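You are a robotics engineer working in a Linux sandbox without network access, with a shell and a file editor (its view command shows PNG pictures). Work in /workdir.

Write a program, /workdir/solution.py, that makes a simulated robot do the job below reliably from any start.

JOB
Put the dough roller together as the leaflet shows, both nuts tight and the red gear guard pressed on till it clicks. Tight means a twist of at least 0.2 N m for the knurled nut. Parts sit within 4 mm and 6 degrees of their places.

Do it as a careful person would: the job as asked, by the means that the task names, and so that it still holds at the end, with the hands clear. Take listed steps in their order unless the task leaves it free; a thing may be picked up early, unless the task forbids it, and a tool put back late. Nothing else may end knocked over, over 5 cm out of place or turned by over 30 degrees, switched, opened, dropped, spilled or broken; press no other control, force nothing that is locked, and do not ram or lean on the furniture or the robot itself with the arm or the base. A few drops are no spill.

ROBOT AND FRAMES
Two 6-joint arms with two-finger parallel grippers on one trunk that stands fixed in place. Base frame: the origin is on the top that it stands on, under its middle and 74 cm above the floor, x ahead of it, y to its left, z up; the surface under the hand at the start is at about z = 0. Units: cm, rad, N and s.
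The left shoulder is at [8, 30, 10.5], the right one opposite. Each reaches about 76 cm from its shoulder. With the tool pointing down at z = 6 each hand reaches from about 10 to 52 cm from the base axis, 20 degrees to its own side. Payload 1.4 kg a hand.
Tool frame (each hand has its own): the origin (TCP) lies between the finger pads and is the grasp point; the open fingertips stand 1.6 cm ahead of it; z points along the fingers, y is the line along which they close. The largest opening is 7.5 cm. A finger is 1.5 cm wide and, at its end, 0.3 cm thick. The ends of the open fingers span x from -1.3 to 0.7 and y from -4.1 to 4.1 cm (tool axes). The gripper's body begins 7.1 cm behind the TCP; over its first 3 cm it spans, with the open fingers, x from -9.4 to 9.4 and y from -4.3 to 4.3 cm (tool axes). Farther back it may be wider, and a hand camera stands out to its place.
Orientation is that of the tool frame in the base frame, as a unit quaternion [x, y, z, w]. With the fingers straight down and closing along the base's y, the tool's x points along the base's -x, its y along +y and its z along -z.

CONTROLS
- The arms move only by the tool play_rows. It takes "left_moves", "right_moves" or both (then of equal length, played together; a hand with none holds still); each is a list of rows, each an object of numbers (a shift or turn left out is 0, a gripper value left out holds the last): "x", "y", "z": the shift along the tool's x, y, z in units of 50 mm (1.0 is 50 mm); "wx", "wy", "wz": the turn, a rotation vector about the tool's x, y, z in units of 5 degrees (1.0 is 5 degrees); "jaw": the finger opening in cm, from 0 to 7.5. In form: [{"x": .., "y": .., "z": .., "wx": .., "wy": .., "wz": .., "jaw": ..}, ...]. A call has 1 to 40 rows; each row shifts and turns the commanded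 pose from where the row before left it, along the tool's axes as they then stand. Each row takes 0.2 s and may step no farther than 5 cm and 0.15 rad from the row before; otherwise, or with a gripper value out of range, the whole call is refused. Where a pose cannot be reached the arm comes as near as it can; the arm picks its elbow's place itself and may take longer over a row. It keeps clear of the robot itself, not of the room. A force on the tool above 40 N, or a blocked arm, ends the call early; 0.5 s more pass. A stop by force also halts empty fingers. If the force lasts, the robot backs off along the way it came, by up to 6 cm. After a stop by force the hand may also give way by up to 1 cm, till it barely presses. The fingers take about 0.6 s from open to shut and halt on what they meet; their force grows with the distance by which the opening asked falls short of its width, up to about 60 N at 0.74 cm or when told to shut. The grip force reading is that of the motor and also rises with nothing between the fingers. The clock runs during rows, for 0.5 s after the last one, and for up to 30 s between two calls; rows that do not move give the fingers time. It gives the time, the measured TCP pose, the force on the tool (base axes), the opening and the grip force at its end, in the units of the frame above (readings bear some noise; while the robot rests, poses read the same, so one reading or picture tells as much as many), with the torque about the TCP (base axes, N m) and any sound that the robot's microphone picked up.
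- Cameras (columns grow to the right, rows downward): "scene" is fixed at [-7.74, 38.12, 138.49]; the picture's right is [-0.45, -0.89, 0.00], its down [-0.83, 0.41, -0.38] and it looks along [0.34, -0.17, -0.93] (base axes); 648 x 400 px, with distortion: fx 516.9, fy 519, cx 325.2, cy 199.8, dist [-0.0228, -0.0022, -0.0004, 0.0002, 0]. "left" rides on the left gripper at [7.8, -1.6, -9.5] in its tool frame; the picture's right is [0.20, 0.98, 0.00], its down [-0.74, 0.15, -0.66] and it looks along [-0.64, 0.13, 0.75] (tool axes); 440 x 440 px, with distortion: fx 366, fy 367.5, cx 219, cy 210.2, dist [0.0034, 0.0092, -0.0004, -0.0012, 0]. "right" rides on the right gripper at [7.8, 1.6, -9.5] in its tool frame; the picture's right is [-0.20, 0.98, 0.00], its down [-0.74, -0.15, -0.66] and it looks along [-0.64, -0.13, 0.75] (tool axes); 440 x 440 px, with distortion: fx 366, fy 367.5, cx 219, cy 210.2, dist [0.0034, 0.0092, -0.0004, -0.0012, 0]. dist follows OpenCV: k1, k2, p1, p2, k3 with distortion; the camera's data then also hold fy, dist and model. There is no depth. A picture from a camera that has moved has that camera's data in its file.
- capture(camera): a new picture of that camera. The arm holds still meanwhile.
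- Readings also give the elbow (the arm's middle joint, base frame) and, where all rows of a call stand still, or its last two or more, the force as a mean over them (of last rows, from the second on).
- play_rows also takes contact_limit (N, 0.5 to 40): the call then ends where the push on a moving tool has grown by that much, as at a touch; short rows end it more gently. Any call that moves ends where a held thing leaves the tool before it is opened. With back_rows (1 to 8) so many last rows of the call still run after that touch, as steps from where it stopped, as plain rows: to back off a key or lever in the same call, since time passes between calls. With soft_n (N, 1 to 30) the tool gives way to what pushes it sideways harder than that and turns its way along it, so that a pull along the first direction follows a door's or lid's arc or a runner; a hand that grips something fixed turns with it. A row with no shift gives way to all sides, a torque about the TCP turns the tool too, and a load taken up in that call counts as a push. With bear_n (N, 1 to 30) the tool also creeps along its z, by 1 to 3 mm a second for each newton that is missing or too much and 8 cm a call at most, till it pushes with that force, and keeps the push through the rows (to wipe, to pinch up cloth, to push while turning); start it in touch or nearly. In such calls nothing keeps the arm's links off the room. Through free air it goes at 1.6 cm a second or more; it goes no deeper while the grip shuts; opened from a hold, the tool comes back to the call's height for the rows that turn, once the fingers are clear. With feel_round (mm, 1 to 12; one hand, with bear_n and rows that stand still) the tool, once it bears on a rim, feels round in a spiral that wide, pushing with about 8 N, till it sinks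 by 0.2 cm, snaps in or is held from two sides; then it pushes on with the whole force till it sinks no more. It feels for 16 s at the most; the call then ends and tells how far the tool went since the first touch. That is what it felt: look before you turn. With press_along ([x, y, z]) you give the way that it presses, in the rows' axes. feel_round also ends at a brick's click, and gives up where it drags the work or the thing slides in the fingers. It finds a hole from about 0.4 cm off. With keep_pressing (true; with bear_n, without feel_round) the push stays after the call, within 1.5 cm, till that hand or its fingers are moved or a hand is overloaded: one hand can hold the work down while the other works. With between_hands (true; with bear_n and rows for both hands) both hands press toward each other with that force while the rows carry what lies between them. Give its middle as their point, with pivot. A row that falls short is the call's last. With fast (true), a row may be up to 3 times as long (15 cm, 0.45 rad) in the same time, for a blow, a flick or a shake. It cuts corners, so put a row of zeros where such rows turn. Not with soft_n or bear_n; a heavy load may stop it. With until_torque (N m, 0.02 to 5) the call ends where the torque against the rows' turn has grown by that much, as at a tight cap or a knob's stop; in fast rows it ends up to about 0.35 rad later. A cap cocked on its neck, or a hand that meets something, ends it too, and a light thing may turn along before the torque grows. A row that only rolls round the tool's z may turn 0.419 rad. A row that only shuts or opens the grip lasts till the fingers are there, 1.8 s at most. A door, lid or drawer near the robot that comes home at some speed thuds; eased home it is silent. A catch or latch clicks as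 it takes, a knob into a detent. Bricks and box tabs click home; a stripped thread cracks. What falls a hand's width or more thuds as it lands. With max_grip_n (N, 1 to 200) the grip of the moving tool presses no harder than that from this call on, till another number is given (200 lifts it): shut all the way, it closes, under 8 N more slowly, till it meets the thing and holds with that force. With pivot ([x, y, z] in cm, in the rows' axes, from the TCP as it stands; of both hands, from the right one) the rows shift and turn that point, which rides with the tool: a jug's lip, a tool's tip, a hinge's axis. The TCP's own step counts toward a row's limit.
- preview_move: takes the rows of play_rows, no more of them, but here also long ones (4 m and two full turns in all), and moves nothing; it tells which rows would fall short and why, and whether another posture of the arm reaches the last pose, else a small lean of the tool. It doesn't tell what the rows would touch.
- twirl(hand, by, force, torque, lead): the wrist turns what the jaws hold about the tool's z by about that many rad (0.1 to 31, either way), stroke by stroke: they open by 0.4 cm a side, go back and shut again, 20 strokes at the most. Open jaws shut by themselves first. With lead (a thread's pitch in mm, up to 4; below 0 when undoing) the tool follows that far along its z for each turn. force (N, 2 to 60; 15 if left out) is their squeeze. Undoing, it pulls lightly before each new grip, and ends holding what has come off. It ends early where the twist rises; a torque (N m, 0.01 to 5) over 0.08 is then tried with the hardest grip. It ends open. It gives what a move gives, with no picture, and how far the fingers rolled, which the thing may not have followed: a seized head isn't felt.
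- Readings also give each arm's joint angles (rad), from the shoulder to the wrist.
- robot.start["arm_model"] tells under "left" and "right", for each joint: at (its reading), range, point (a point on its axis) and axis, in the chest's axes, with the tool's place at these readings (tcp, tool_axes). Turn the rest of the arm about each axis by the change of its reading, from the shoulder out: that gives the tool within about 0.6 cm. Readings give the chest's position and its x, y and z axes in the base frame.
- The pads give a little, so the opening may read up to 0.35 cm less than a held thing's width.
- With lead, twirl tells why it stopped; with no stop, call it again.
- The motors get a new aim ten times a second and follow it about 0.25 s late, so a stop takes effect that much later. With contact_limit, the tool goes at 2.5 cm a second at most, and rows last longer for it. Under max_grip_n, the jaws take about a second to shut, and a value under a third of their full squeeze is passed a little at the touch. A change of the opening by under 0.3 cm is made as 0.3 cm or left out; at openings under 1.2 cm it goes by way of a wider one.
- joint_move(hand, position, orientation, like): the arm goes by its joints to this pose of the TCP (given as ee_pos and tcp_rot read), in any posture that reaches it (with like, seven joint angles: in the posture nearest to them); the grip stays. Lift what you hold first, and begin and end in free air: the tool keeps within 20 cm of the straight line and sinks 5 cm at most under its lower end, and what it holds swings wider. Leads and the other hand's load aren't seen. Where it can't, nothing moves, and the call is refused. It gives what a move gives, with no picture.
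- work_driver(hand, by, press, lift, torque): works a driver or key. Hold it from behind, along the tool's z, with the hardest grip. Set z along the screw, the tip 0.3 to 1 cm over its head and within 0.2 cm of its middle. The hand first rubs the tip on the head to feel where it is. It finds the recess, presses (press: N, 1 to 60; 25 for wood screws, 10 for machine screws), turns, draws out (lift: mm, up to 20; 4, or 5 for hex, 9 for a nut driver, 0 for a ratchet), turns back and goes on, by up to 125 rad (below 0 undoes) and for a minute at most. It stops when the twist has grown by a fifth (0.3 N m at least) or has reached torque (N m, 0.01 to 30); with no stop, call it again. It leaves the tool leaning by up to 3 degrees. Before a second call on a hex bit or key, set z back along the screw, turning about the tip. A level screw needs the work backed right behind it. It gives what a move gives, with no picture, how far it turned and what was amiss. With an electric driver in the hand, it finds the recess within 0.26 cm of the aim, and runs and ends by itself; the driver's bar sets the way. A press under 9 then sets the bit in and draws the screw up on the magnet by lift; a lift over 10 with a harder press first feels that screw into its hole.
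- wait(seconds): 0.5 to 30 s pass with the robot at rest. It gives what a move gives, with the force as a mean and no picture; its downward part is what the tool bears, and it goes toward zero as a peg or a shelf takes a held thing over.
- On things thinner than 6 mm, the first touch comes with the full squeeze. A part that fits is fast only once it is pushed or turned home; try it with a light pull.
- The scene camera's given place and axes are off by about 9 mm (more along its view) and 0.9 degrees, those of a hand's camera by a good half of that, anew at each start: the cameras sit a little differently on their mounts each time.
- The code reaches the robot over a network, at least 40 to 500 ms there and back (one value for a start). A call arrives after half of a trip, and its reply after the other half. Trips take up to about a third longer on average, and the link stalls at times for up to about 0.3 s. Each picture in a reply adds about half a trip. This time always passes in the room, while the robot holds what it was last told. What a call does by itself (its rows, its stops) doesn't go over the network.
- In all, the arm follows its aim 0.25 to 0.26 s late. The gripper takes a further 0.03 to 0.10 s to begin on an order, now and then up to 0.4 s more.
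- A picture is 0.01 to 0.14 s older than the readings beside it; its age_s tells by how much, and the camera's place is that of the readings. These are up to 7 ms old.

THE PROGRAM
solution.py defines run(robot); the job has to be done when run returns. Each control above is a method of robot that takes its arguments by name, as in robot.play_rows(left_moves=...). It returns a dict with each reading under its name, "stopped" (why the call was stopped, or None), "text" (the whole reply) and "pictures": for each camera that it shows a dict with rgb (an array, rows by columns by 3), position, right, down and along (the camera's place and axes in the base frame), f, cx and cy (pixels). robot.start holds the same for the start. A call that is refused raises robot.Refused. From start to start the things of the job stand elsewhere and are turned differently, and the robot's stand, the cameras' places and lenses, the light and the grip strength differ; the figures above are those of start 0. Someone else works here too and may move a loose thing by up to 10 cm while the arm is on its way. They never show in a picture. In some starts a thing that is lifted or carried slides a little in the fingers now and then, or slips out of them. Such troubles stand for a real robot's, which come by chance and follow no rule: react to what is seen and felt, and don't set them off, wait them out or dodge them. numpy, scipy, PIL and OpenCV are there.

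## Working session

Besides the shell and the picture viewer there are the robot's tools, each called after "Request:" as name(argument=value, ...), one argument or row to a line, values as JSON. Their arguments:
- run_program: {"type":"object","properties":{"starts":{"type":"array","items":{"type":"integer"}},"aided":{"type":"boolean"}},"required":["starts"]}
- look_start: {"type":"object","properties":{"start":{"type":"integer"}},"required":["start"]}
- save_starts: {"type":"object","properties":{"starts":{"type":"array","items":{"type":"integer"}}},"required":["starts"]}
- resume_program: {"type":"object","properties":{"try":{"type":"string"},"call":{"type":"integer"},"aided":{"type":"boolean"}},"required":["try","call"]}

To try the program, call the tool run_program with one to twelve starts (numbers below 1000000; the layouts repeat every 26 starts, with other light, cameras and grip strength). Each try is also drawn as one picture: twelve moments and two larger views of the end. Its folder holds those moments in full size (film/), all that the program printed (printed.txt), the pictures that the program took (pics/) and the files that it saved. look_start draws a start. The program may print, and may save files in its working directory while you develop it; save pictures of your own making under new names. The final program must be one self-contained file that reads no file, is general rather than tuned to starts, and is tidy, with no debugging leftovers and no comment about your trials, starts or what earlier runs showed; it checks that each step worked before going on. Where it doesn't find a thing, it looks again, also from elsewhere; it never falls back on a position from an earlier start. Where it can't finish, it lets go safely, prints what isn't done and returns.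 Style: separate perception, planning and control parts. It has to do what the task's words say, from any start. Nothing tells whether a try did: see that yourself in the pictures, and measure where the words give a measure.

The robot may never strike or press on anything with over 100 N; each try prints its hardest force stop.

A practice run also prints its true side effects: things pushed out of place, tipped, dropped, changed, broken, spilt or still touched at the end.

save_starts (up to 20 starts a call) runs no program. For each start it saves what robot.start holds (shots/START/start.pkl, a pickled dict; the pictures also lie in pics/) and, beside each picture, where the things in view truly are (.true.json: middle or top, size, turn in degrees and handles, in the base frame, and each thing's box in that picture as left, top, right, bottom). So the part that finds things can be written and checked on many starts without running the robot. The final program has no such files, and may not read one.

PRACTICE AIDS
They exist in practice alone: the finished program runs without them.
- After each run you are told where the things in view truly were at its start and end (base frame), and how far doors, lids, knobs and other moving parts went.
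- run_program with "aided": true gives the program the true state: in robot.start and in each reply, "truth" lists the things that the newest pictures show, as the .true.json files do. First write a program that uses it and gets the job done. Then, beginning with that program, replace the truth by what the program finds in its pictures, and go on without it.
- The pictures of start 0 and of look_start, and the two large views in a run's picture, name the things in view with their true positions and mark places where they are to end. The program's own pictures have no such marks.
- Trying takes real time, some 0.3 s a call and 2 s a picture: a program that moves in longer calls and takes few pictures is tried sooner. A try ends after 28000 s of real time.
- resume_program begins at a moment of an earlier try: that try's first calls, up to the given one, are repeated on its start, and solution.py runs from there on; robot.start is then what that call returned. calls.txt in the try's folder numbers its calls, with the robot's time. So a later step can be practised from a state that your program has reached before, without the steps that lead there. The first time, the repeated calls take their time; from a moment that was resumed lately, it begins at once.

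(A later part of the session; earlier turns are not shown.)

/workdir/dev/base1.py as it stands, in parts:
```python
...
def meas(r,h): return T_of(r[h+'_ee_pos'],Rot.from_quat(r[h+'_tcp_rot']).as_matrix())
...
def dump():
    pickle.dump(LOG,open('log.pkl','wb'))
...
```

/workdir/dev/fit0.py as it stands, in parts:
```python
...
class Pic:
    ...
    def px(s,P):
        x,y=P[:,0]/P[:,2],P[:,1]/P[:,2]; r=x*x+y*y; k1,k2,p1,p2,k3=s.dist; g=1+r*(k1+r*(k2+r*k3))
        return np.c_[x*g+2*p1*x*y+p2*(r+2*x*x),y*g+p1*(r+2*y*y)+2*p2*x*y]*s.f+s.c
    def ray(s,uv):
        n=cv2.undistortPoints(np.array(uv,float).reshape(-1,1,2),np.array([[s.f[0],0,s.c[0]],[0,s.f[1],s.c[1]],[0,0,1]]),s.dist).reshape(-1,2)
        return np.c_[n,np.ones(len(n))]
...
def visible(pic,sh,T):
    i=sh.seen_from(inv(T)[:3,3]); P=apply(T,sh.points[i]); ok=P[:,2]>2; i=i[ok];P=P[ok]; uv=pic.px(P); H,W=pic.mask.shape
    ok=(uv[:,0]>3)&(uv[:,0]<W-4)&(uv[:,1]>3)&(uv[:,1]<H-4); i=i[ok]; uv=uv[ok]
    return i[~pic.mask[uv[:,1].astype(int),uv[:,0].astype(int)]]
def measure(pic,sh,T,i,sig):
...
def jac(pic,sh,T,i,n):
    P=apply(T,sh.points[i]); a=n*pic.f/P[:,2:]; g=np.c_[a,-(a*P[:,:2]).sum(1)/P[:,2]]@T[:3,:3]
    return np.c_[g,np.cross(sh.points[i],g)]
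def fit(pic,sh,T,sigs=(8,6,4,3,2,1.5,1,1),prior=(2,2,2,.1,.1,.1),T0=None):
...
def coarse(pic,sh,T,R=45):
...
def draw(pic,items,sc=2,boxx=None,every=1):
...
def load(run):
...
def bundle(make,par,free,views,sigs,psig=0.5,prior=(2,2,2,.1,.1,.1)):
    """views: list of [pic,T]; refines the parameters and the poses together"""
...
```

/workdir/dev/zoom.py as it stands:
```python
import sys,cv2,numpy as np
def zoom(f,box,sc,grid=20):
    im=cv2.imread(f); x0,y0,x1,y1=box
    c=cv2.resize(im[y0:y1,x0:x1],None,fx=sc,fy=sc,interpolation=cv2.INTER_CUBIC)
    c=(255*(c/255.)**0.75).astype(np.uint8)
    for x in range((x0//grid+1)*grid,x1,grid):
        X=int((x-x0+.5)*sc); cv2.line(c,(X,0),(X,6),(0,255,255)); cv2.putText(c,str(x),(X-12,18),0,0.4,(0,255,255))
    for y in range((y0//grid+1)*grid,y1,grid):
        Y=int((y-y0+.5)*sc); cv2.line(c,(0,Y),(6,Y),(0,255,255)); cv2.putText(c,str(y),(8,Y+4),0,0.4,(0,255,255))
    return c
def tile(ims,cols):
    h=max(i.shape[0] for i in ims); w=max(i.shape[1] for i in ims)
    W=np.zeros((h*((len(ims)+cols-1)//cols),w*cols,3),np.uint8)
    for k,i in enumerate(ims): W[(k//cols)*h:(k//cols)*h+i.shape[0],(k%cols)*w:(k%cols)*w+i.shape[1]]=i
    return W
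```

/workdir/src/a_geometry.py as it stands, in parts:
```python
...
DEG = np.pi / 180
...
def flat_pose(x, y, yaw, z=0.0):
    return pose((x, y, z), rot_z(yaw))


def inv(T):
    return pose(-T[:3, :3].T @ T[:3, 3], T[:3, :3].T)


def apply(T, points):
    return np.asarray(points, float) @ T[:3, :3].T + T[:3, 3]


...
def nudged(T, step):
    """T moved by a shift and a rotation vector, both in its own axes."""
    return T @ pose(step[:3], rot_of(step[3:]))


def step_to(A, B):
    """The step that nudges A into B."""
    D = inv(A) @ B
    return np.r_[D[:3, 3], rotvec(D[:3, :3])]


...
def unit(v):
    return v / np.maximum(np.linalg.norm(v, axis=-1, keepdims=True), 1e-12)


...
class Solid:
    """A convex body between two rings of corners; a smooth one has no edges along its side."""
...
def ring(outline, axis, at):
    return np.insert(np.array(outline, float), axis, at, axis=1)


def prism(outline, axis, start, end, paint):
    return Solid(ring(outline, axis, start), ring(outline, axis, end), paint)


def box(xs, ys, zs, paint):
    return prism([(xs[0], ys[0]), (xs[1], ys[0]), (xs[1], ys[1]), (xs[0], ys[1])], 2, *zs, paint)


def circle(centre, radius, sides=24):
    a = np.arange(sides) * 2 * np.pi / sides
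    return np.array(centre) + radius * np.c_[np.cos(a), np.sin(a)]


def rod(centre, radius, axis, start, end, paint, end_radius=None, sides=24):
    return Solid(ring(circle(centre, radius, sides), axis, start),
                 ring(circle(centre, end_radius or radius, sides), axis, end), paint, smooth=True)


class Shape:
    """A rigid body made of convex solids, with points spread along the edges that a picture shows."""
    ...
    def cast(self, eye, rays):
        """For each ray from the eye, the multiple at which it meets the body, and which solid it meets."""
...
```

View /tmp/a.png

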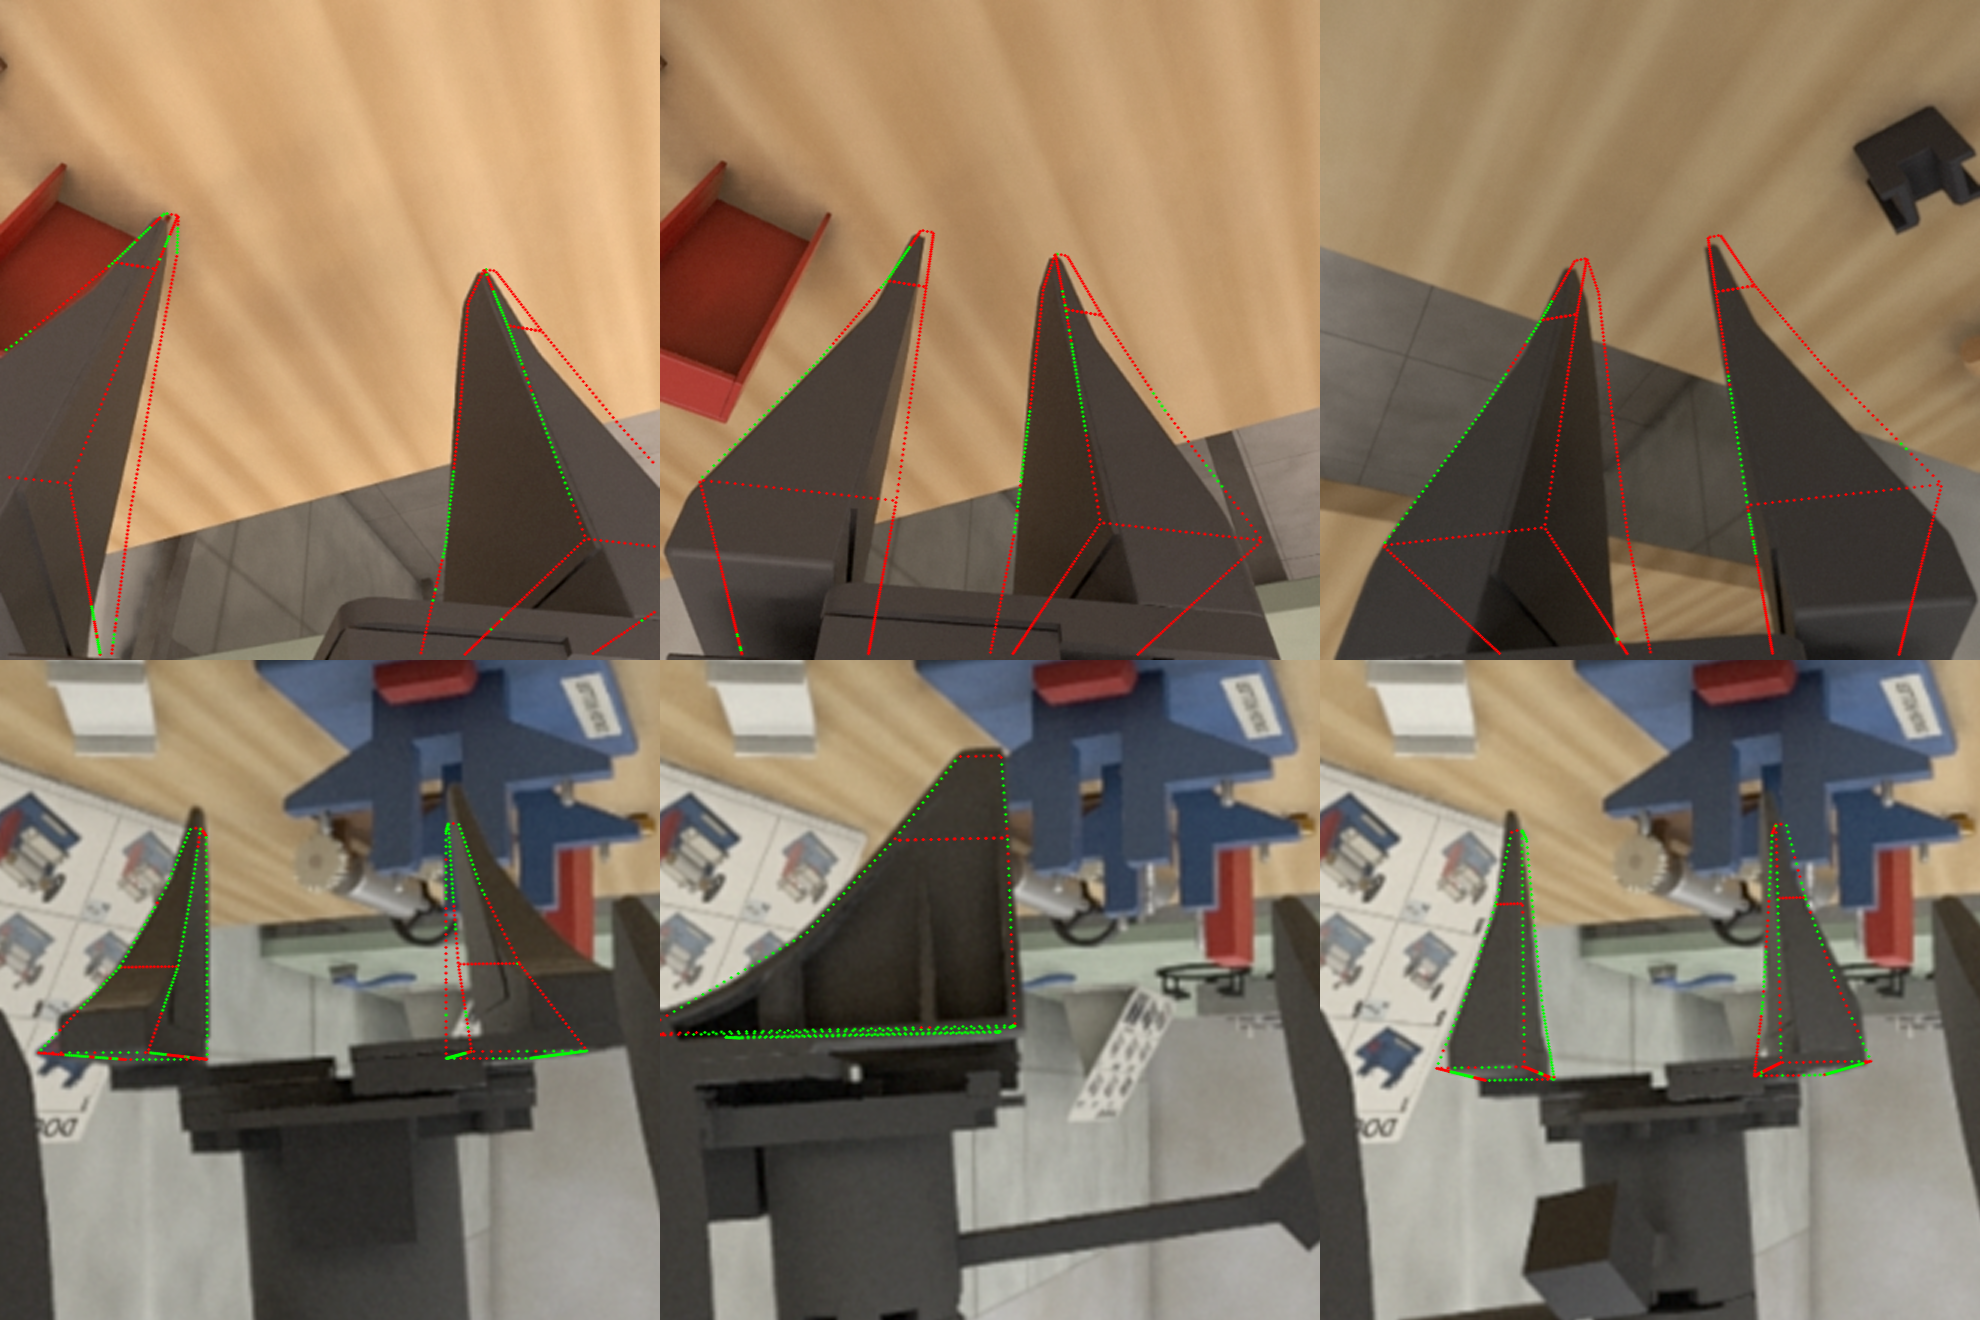

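```bash
cd /workdir/dev; cat > m_finger.py <<'EOF'
from fit0 import *
import base1
Z=[1.6,0.5,-0.8,-2,-3.2,-4.4,-5.5]; N=len(Z)
PG={'z0':1.6}
for k,z in enumerate(Z):
    PG[f'a{k}']=float(np.interp(-z,[-1.6,.6,3,5.4],[-.6,-2.3,-4.5,-8.5])); PG[f't{k}']=float(np.interp(-z,[-1.6,.6,3,5.4],[.3,.7,1.6,2.5])); PG[f'i{k}']=0.0
PG.update(b0=.5,b1=.6,lean=0.0)
def fingers(p,op,like=None):
    S=[]
    for s in (-1,1):
        R=[]
        for k in range(N):
            b=p['b0']+(p['b1']-p['b0'])*k/(N-1); z=p['z0'] if k==0 else Z[k]; y=op/2
            R.append(ring([(p[f'a{k}'],s*(y+p[f'i{k}'])),(b,s*(y+p[f'i{k}'])),(b,s*(y+p[f't{k}'])),(p[f'a{k}'],s*(y+p[f't{k}']))],2,z))
        S+=[Solid(a,b,'hand') for a,b in zip(R,R[1:])]
    return Shape(S,spacing=0.12,like=like)
def outline(p,sh,T):
    i=visible(p,sh,T); P=apply(T,sh.points[i]); uv=p.px(P); t=unit(p.px(P+0.01*sh.tangents[i]@T[:3,:3].T)-uv); n=np.c_[-t[:,1],t[:,0]]
    eye=inv(T)[:3,3]; miss=np.zeros(len(i),bool)
    for s in (-1,1): miss|=sh.cast(eye,p.ray(uv+s*1.0*n)@T[:3,:3])[1]<0
    return i[miss&(uv[:,1]<345)&(sh.points[i,2]>-4.6)]
if __name__=='__main__':
    G=[]
    P=load(8)[:12]
    for h in ('left','right'):
        ps=[p for p in P if p.hand==h]; G.append([[(p,p.read[h+'_opening']) for p in ps if p.read[h+'_opening']>1],inv(ps[0].T)@base1.meas(ps[0].read,h),1])
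    for s in range(40):
        st=pickle.load(open(f'../shots/{s}/start.pkl','rb'))
        for h in ('left','right'):
            p=Pic(st['pictures'][h]); G.append([[(p,st[h+'_opening'])],inv(p.T)@base1.meas(st,h),1])
    for p in load(9)[:6]: G.append([[(p,p.read['left_opening'])],inv(p.T)@base1.meas(p.read,'left'),0])
    for g in G:
        for p,_ in g[0]: p.mask[:]=False
        g.append(g[1].copy()); p,op=g[0][-1]; sh=fingers(PG,op)
        if g[2]:
            g[1]=coarse(p,sh,g[1],22)
        else: g[1]=coarse(p,sh,g[1],25)
    par=dict(PG); free=[k for k in PG if k not in('lean','i0')]
    for sig in (10,7,5,3,2,1.5,1,1):
        cache={}
        def get(op):
            op=round(op,1)
            if op not in cache:
                sh=fingers(par,op); cache[op]=(sh,np.stack([(fingers({**par,k:par[k]+1e-4},op,sh).points-sh.points)/1e-4 for k in free],-1))
            return cache[op]
        m=len(free); A=np.eye(m)/0.3**2; b=np.array([PG[k]-par[k] for k in free])/0.3**2; back=[]
        for vs,T,own,T0 in G:
          for it in range(3):
            # prior in camera axes about the camera
            C=inv(T); e=step_to(inv(T0),C); Ad=np.zeros((6,6))
            for j in range(6): d=np.zeros(6); d[j]=1e-5; Ad[:,j]=(step_to(inv(T0),inv(nudged(T,d)))-e)/1e-5
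            Lm=np.diag(1/np.array([.3,.3,.3,.006,.006,.006] if own else [1,1,1,.06,.06,.06])**2)
            H=Ad.T@Lm@Ad; g=-Ad.T@Lm@e; Cc=np.zeros((6,m)); App=np.zeros((m,m)); bp=np.zeros(m)
            for p,op in vs:
                sh,dP=get(op); i=outline(p,sh,T); uv,n,d,w=measure(p,sh,T,i,sig); J=jac(p,sh,T,i,n); Jp=np.einsum('nk,nkm->nm',J[:,:3],dP[i]); W=w/sig**2/(10 if len(vs)==1 and own else 2)
                H+=J.T@(J*W[:,None]); Cc+=J.T@(Jp*W[:,None]); g+=J.T@(W*d); App+=Jp.T@(Jp*W[:,None]); bp+=Jp.T@(W*d)
            Hi=np.linalg.inv(H)
            if it<2: T=nudged(T,Hi@g)
          A+=App-Cc.T@Hi@Cc; b+=bp-Cc.T@Hi@g; back.append((T,Hi,Cc,g,w.mean()))
        x=np.linalg.solve(A,b)
        for k,v in zip(free,x): par[k]+=v
        for gr,(T,Hi,Cc,g,_) in zip(G,back): gr[1]=nudged(T,Hi@(g-Cc@x))
    print({k:round(float(v),3) for k,v in par.items()}); sup=np.array([b[4] for b in back]); print(sup.round(2))
    E=np.array([step_to(inv(g[3]),inv(g[1])) for g in G if g[2]]); E[:,3:]/=DEG; print(E.mean(0),E.std(0),np.abs(E).max(0))
    pickle.dump((par,[inv(g[1]) for g in G]),open('/tmp/fing.pkl','wb'))
    ims=[]
    for g,k in ((G[0],1),(G[1],3),(G[7],0)):
        p,op=g[0][k]; ims.append(draw(p,[(fingers(par,op),g[1])],1.4,(0,100,440,440)))
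    cv2.imwrite('/tmp/a.png',tile(ims,3))
EOF
time python3 m_finger.py
```

```text
{'z0': 1.642, 'a0': -0.405, 't0': 0.28, 'i0': 0.0, 'a1': -1.473, 't1': 0.49, 'i1': 0.0, 'a2': -2.627, 't2': 0.697, 'i2': 0.063, 'a3': -3.725, 't3': 1.137, 'i3': 0.142, 'a4': -4.803, 't4': 1.651, 'i4': 0.214, 'a5': -6.553, 't5': 2.141, 'i5': 0.299, 'a6': -8.583, 't6': 2.653, 'i6': 0.225, 'b0': 0.662, 'b1': 0.69, 'lean': 0.0}
[0.84 0.78 0.81 0.85 0.79 0.8  0.85 0.81 0.81 0.76 0.82 0.81 0.79 0.81 0.83 0.83 0.84 0.85 0.82 0.82 0.85 0.82 0.75 0.84 0.79 0.8  0.76 0.82 0.84 0.81 0.81 0.84 0.81 0.79 0.83 0.83 0.85 0.8  0.84
 0.85 0.84 0.83 0.81 0.83 0.79 0.79 0.8  0.84 0.8  0.82 0.82 0.83 0.81 0.81 0.81 0.83 0.79 0.81 0.84 0.82 0.81 0.76 0.79 0.82 0.79 0.83 0.84 0.82 0.85 0.86 0.8  0.81 0.85 0.82 0.8  0.84 0.81 0.79
 0.82 0.83 0.84 0.79 0.79 0.76 0.75 0.75 0.74 0.83]
[ 0.01 -0.09  0.12  0.01  0.    0.  ] [0.28 0.26 0.61 0.12 0.11 0.25] [0.7  0.77 1.43 0.29 0.31 0.57]
real	0m47.351s
user	0m46.283s
sys	0m1.228s
```

View /tmp/a.png

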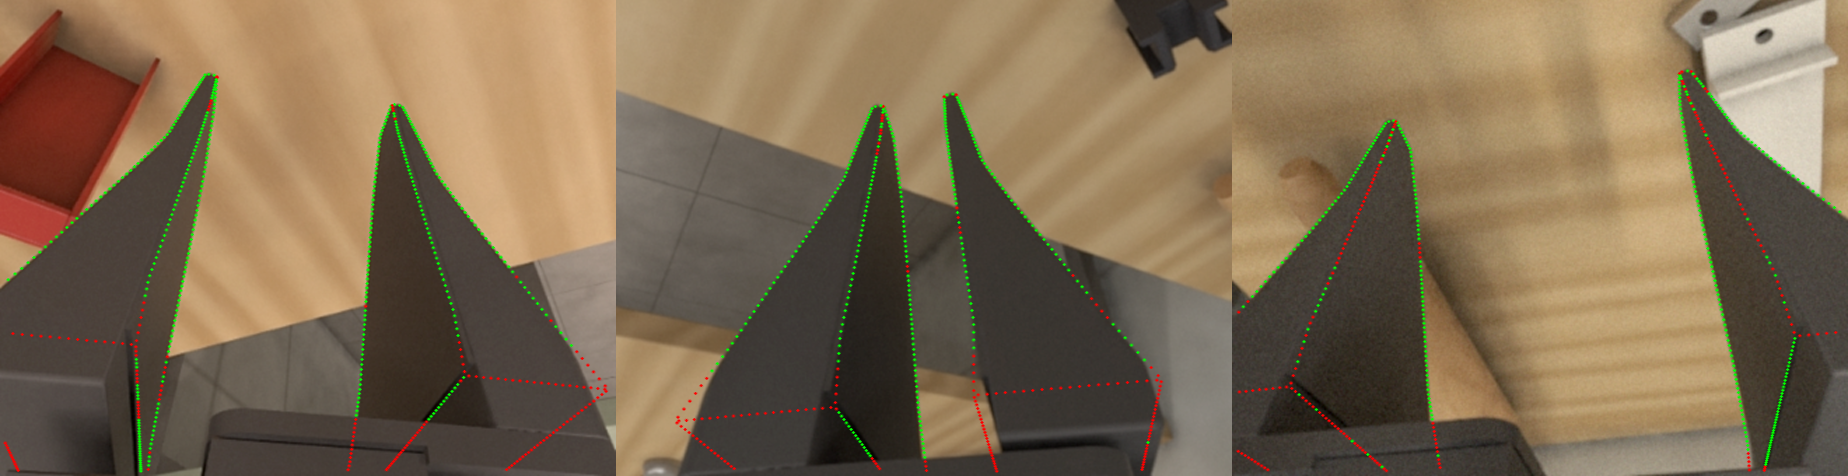

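```bash
cd /workdir/dev
cat > m_parts.py <<'EOF'
from fit0 import *
def bearing(p,like=None):
    g=type('P',(),p); S=[]
    for xs,w in (((-g.x,-g.xi),g.y),((-g.xi,g.xi),g.yi),((g.xi,g.x),g.y)):
        S.append(box(xs,(-w,w),(0,g.zf),'b'))
        for s in (-1,1): S.append(prism([(s*g.s,g.zf),(s*w,g.zf),(s*w,g.h),(s*g.cy,g.h),(s*g.s,g.cz)],0,*xs,'b'))
    return Shape(S,spacing=.1,like=like)
def cap(p,like=None):
    g=type('P',(),p)
    return Shape([box((-g.x,g.x),(-g.y,g.y),(0,g.h),'s')],[ring(circle((0,g.y1),g.r1,16),2,g.h),ring(circle((0,g.y2),g.r2,16),2,g.h)],.1,like)
def plate(p,like=None):
    g=type('P',(),p)
    return Shape([box((-g.x,g.x),(-g.y,g.y),(0,g.t),'w')]+[box((s*g.r0,s*g.r1),(-g.ry,g.ry),(g.t,g.h),'w') for s in(-1,1)],[ring(circle((s*g.hx,g.hy),g.r,16),2,g.t) for s in(-1,1)],.15,like)
def nut(p,like=None):
    g=type('P',(),p)
    return Shape([rod((0,0),g.rb,2,0,g.z0,'b'),rod((0,0),g.r,2,g.z0,g.z1,'b'),rod((0,0),g.r,2,g.z1,g.h,'b',g.rt)],[ring(circle((0,0),r),2,g.h) for r in(g.ri,g.rh)],.1,like)
def guard(p,like=None):
    g=type('P',(),p)
    return Shape([box((g.x-g.t,g.x),(-g.y,g.y),(0,g.h),'r'),box((-g.x,g.x),(-g.y,g.y),(g.h-g.tt,g.h),'r')]+[box((-g.x,g.x),(s*g.y,s*(g.y-g.ts)),(0,g.h),'r') for s in(-1,1)],spacing=.15,like=like)
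def rolls(p,like=None):
    g=type('P',(),p); S=[box((-g.bx,g.bx),(-g.by,g.by),(0,g.bz),'w')]
    for s,x0 in ((-1,g.e0),(1,g.w1)):
        c=(s*g.dy,g.z)
        S+=[rod(c,g.r,0,-g.l,g.l,'s'),rod(c,g.ra,0,x0,g.g0,'s',sides=16),rod(c,g.rg,0,g.g0,g.g1,'s')]
        for u in (-1,1): S+=[box((u*g.px-g.pt,u*g.px+g.pt),(c[0]+v*g.pi,c[0]+v*g.po),(g.bz,g.pz),'w') for v in(-1,1)]+[box((u*g.px-g.pt,u*g.px+g.pt),(c[0]-g.pi,c[0]+g.pi),(g.bz,g.z-.5),'w')]
    S+=[rod((g.dy,g.z),g.rw,0,g.w0,g.w1,'k')]
    return Shape(S,spacing=.2,like=like)
def do(name,make,par,fixed,pics,Tw,R=45,sigs=(4,3,2,2,1.5,1,1,.8),show=(0,1,2),minsup=.5):
    sh=make(par); V=[]
    for p in pics:
        W=Tw(p) if callable(Tw) else Tw
        if W is None or len(visible(p,sh,inv(p.T)@W))<60: continue
        T=coarse(p,sh,inv(p.T)@W,R); T,s=fit(p,sh,T,(5,4,3,2),prior=(1,1,1,.05,.05,.05))
        if s>minsup: V.append([p,T])
    print('==',name,len(V)); bundle(make,par,[k for k in par if k not in fixed],V,sigs,prior=(1,1,1,.05,.05,.05)); sh=make(par); out=[]
    for k in show:
        p,T=V[k%len(V)]; uv=p.px(apply(T,sh.corners)); c=(uv.min(0)+uv.max(0))/2; r=min(220,np.ptp(uv,axis=0).max()/2+8); c=np.clip(c,r,440-r)
        out.append(draw(p,[(sh,T)],390/(2*r),(c[0]-r,c[1]-r,c[0]+r,c[1]+r)))
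    return out
def truth(name,near):
    def f(p):
        t=[t for t in p.truth if t['name']==name]
        if not t: return None
        t=min(t,key=lambda t:np.linalg.norm(np.array(t['centre'][:2])-near))
        return flat_pose(*t['centre'][:2],t['yaw']*DEG) if np.linalg.norm(np.array(t['centre'][:2])-near)<11 else None
    return f
if __name__=='__main__':
    P7=[p for p in load(7) if p.hand!='scene'];P8=[p for p in load(8) if p.hand!='scene'];P9=[p for p in load(9) if p.hand!='scene']; I=[]
    I+=do('short',bearing,dict(x=1.2,xi=.85,y=1.8,yi=1.25,zf=1.0,s=.65,cy=.95,cz=2.0,h=2.4),['y'],P8[12:20],truth('short bearing',(49,0)),show=(1,))
    I+=do('tall',bearing,dict(x=1.2,xi=.85,y=1.8,yi=1.25,zf=2.8,s=.65,cy=.95,cz=3.8,h=4.2),['y'],P9[8:],truth('tall bearing',(15,0)),show=(0,1,3),minsup=.3)
    I+=do('cap',cap,dict(x=.9,y=3.8,h=1.2,y1=2.5,y2=-2.5,r1=.36,r2=.36),['y'],P7[35:41],truth('bearing cap',(31,-13)),show=(1,))
    I+=do('plate',plate,dict(x=8,y=2.5,t=.5,r0=5.6,r1=5.9,ry=2.49,h=1.8,hx=7.1,hy=0,r=.36),['x'],P7[30:35],truth('feed plate',(56,12)),show=(3,))
    I+=do('nut',nut,dict(rb=.8,z0=.6,r=1.35,z1=1.45,h=1.7,rt=1.1,ri=.75,rh=.28),['r','h'],P7[21:30]+P7[:9],truth('knurled nut',(24,39)),show=(1,2))
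    I+=do('guard',guard,dict(x=1.25,y=2.8,h=11.9,t=.2,tt=.2,ts=.2),['h'],P8[-7:],truth('gear guard',(35,47)),show=(0,3,4),minsup=.3)
    I+=do('rolls',rolls,dict(bx=7.5,by=6,bz=.4,dy=4.5,z=4.6,r=1.8,l=5.5,ra=.55,e0=-8.5,g0=9.6,g1=10.6,rg=2,px=6.6,pt=.5,pi=.65,po=1.1,pz=4.8,rw=4,w0=-13,w1=-12),['z'],P7[9:21],flat_pose(49,41.1,-78*DEG),show=(0,3,5,7),sigs=(8,6,5,4,3,2,2,1.5,1,1),minsup=.3)
    cv2.imwrite('/tmp/a.png',tile(I,5))
EOF
time python3 m_parts.py
```

```text
== short 0
x=1.200(0.500) xi=0.850(0.500) yi=1.250(0.500) zf=1.000(0.500) s=0.650(0.500) cy=0.950(0.500) cz=2.000(0.500) h=2.400(0.500)
support []Traceback (most recent call last):
  File "/workdir/dev/m_parts.py", line 49, in <module>
    I+=do('short',bearing,dict(x=1.2,xi=.85,y=1.8,yi=1.25,zf=1.0,s=.65,cy=.95,cz=2.0,h=2.4),['y'],P8[12:20],truth('short bearing',(49,0)),show=(1,))
       ~~^^^^^^^^^^^^^^^^^^^^^^^^^^^^^^^^^^^^^^^^^^^^^^^^^^^^^^^^^^^^^^^^^^^^^^^^^^^^^^^^^^^^^^^^^^^^^^^^^^^^^^^^^^^^^^^^^^^^^^^^^^^^^^^^^^^^^^^^^^^
  File "/workdir/dev/m_parts.py", line 37, in do
    p,T=V[k%len(V)]; uv=p.px(apply(T,sh.corners)); c=(uv.min(0)+uv.max(0))/2; r=min(220,np.ptp(uv,axis=0).max()/2+8); c=np.clip(c,r,440-r)
          ~^~~~~~~
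ZeroDivisionError: integer modulo by zero

real	0m7.726s
user	0m6.965s
sys	0m1.021s
```

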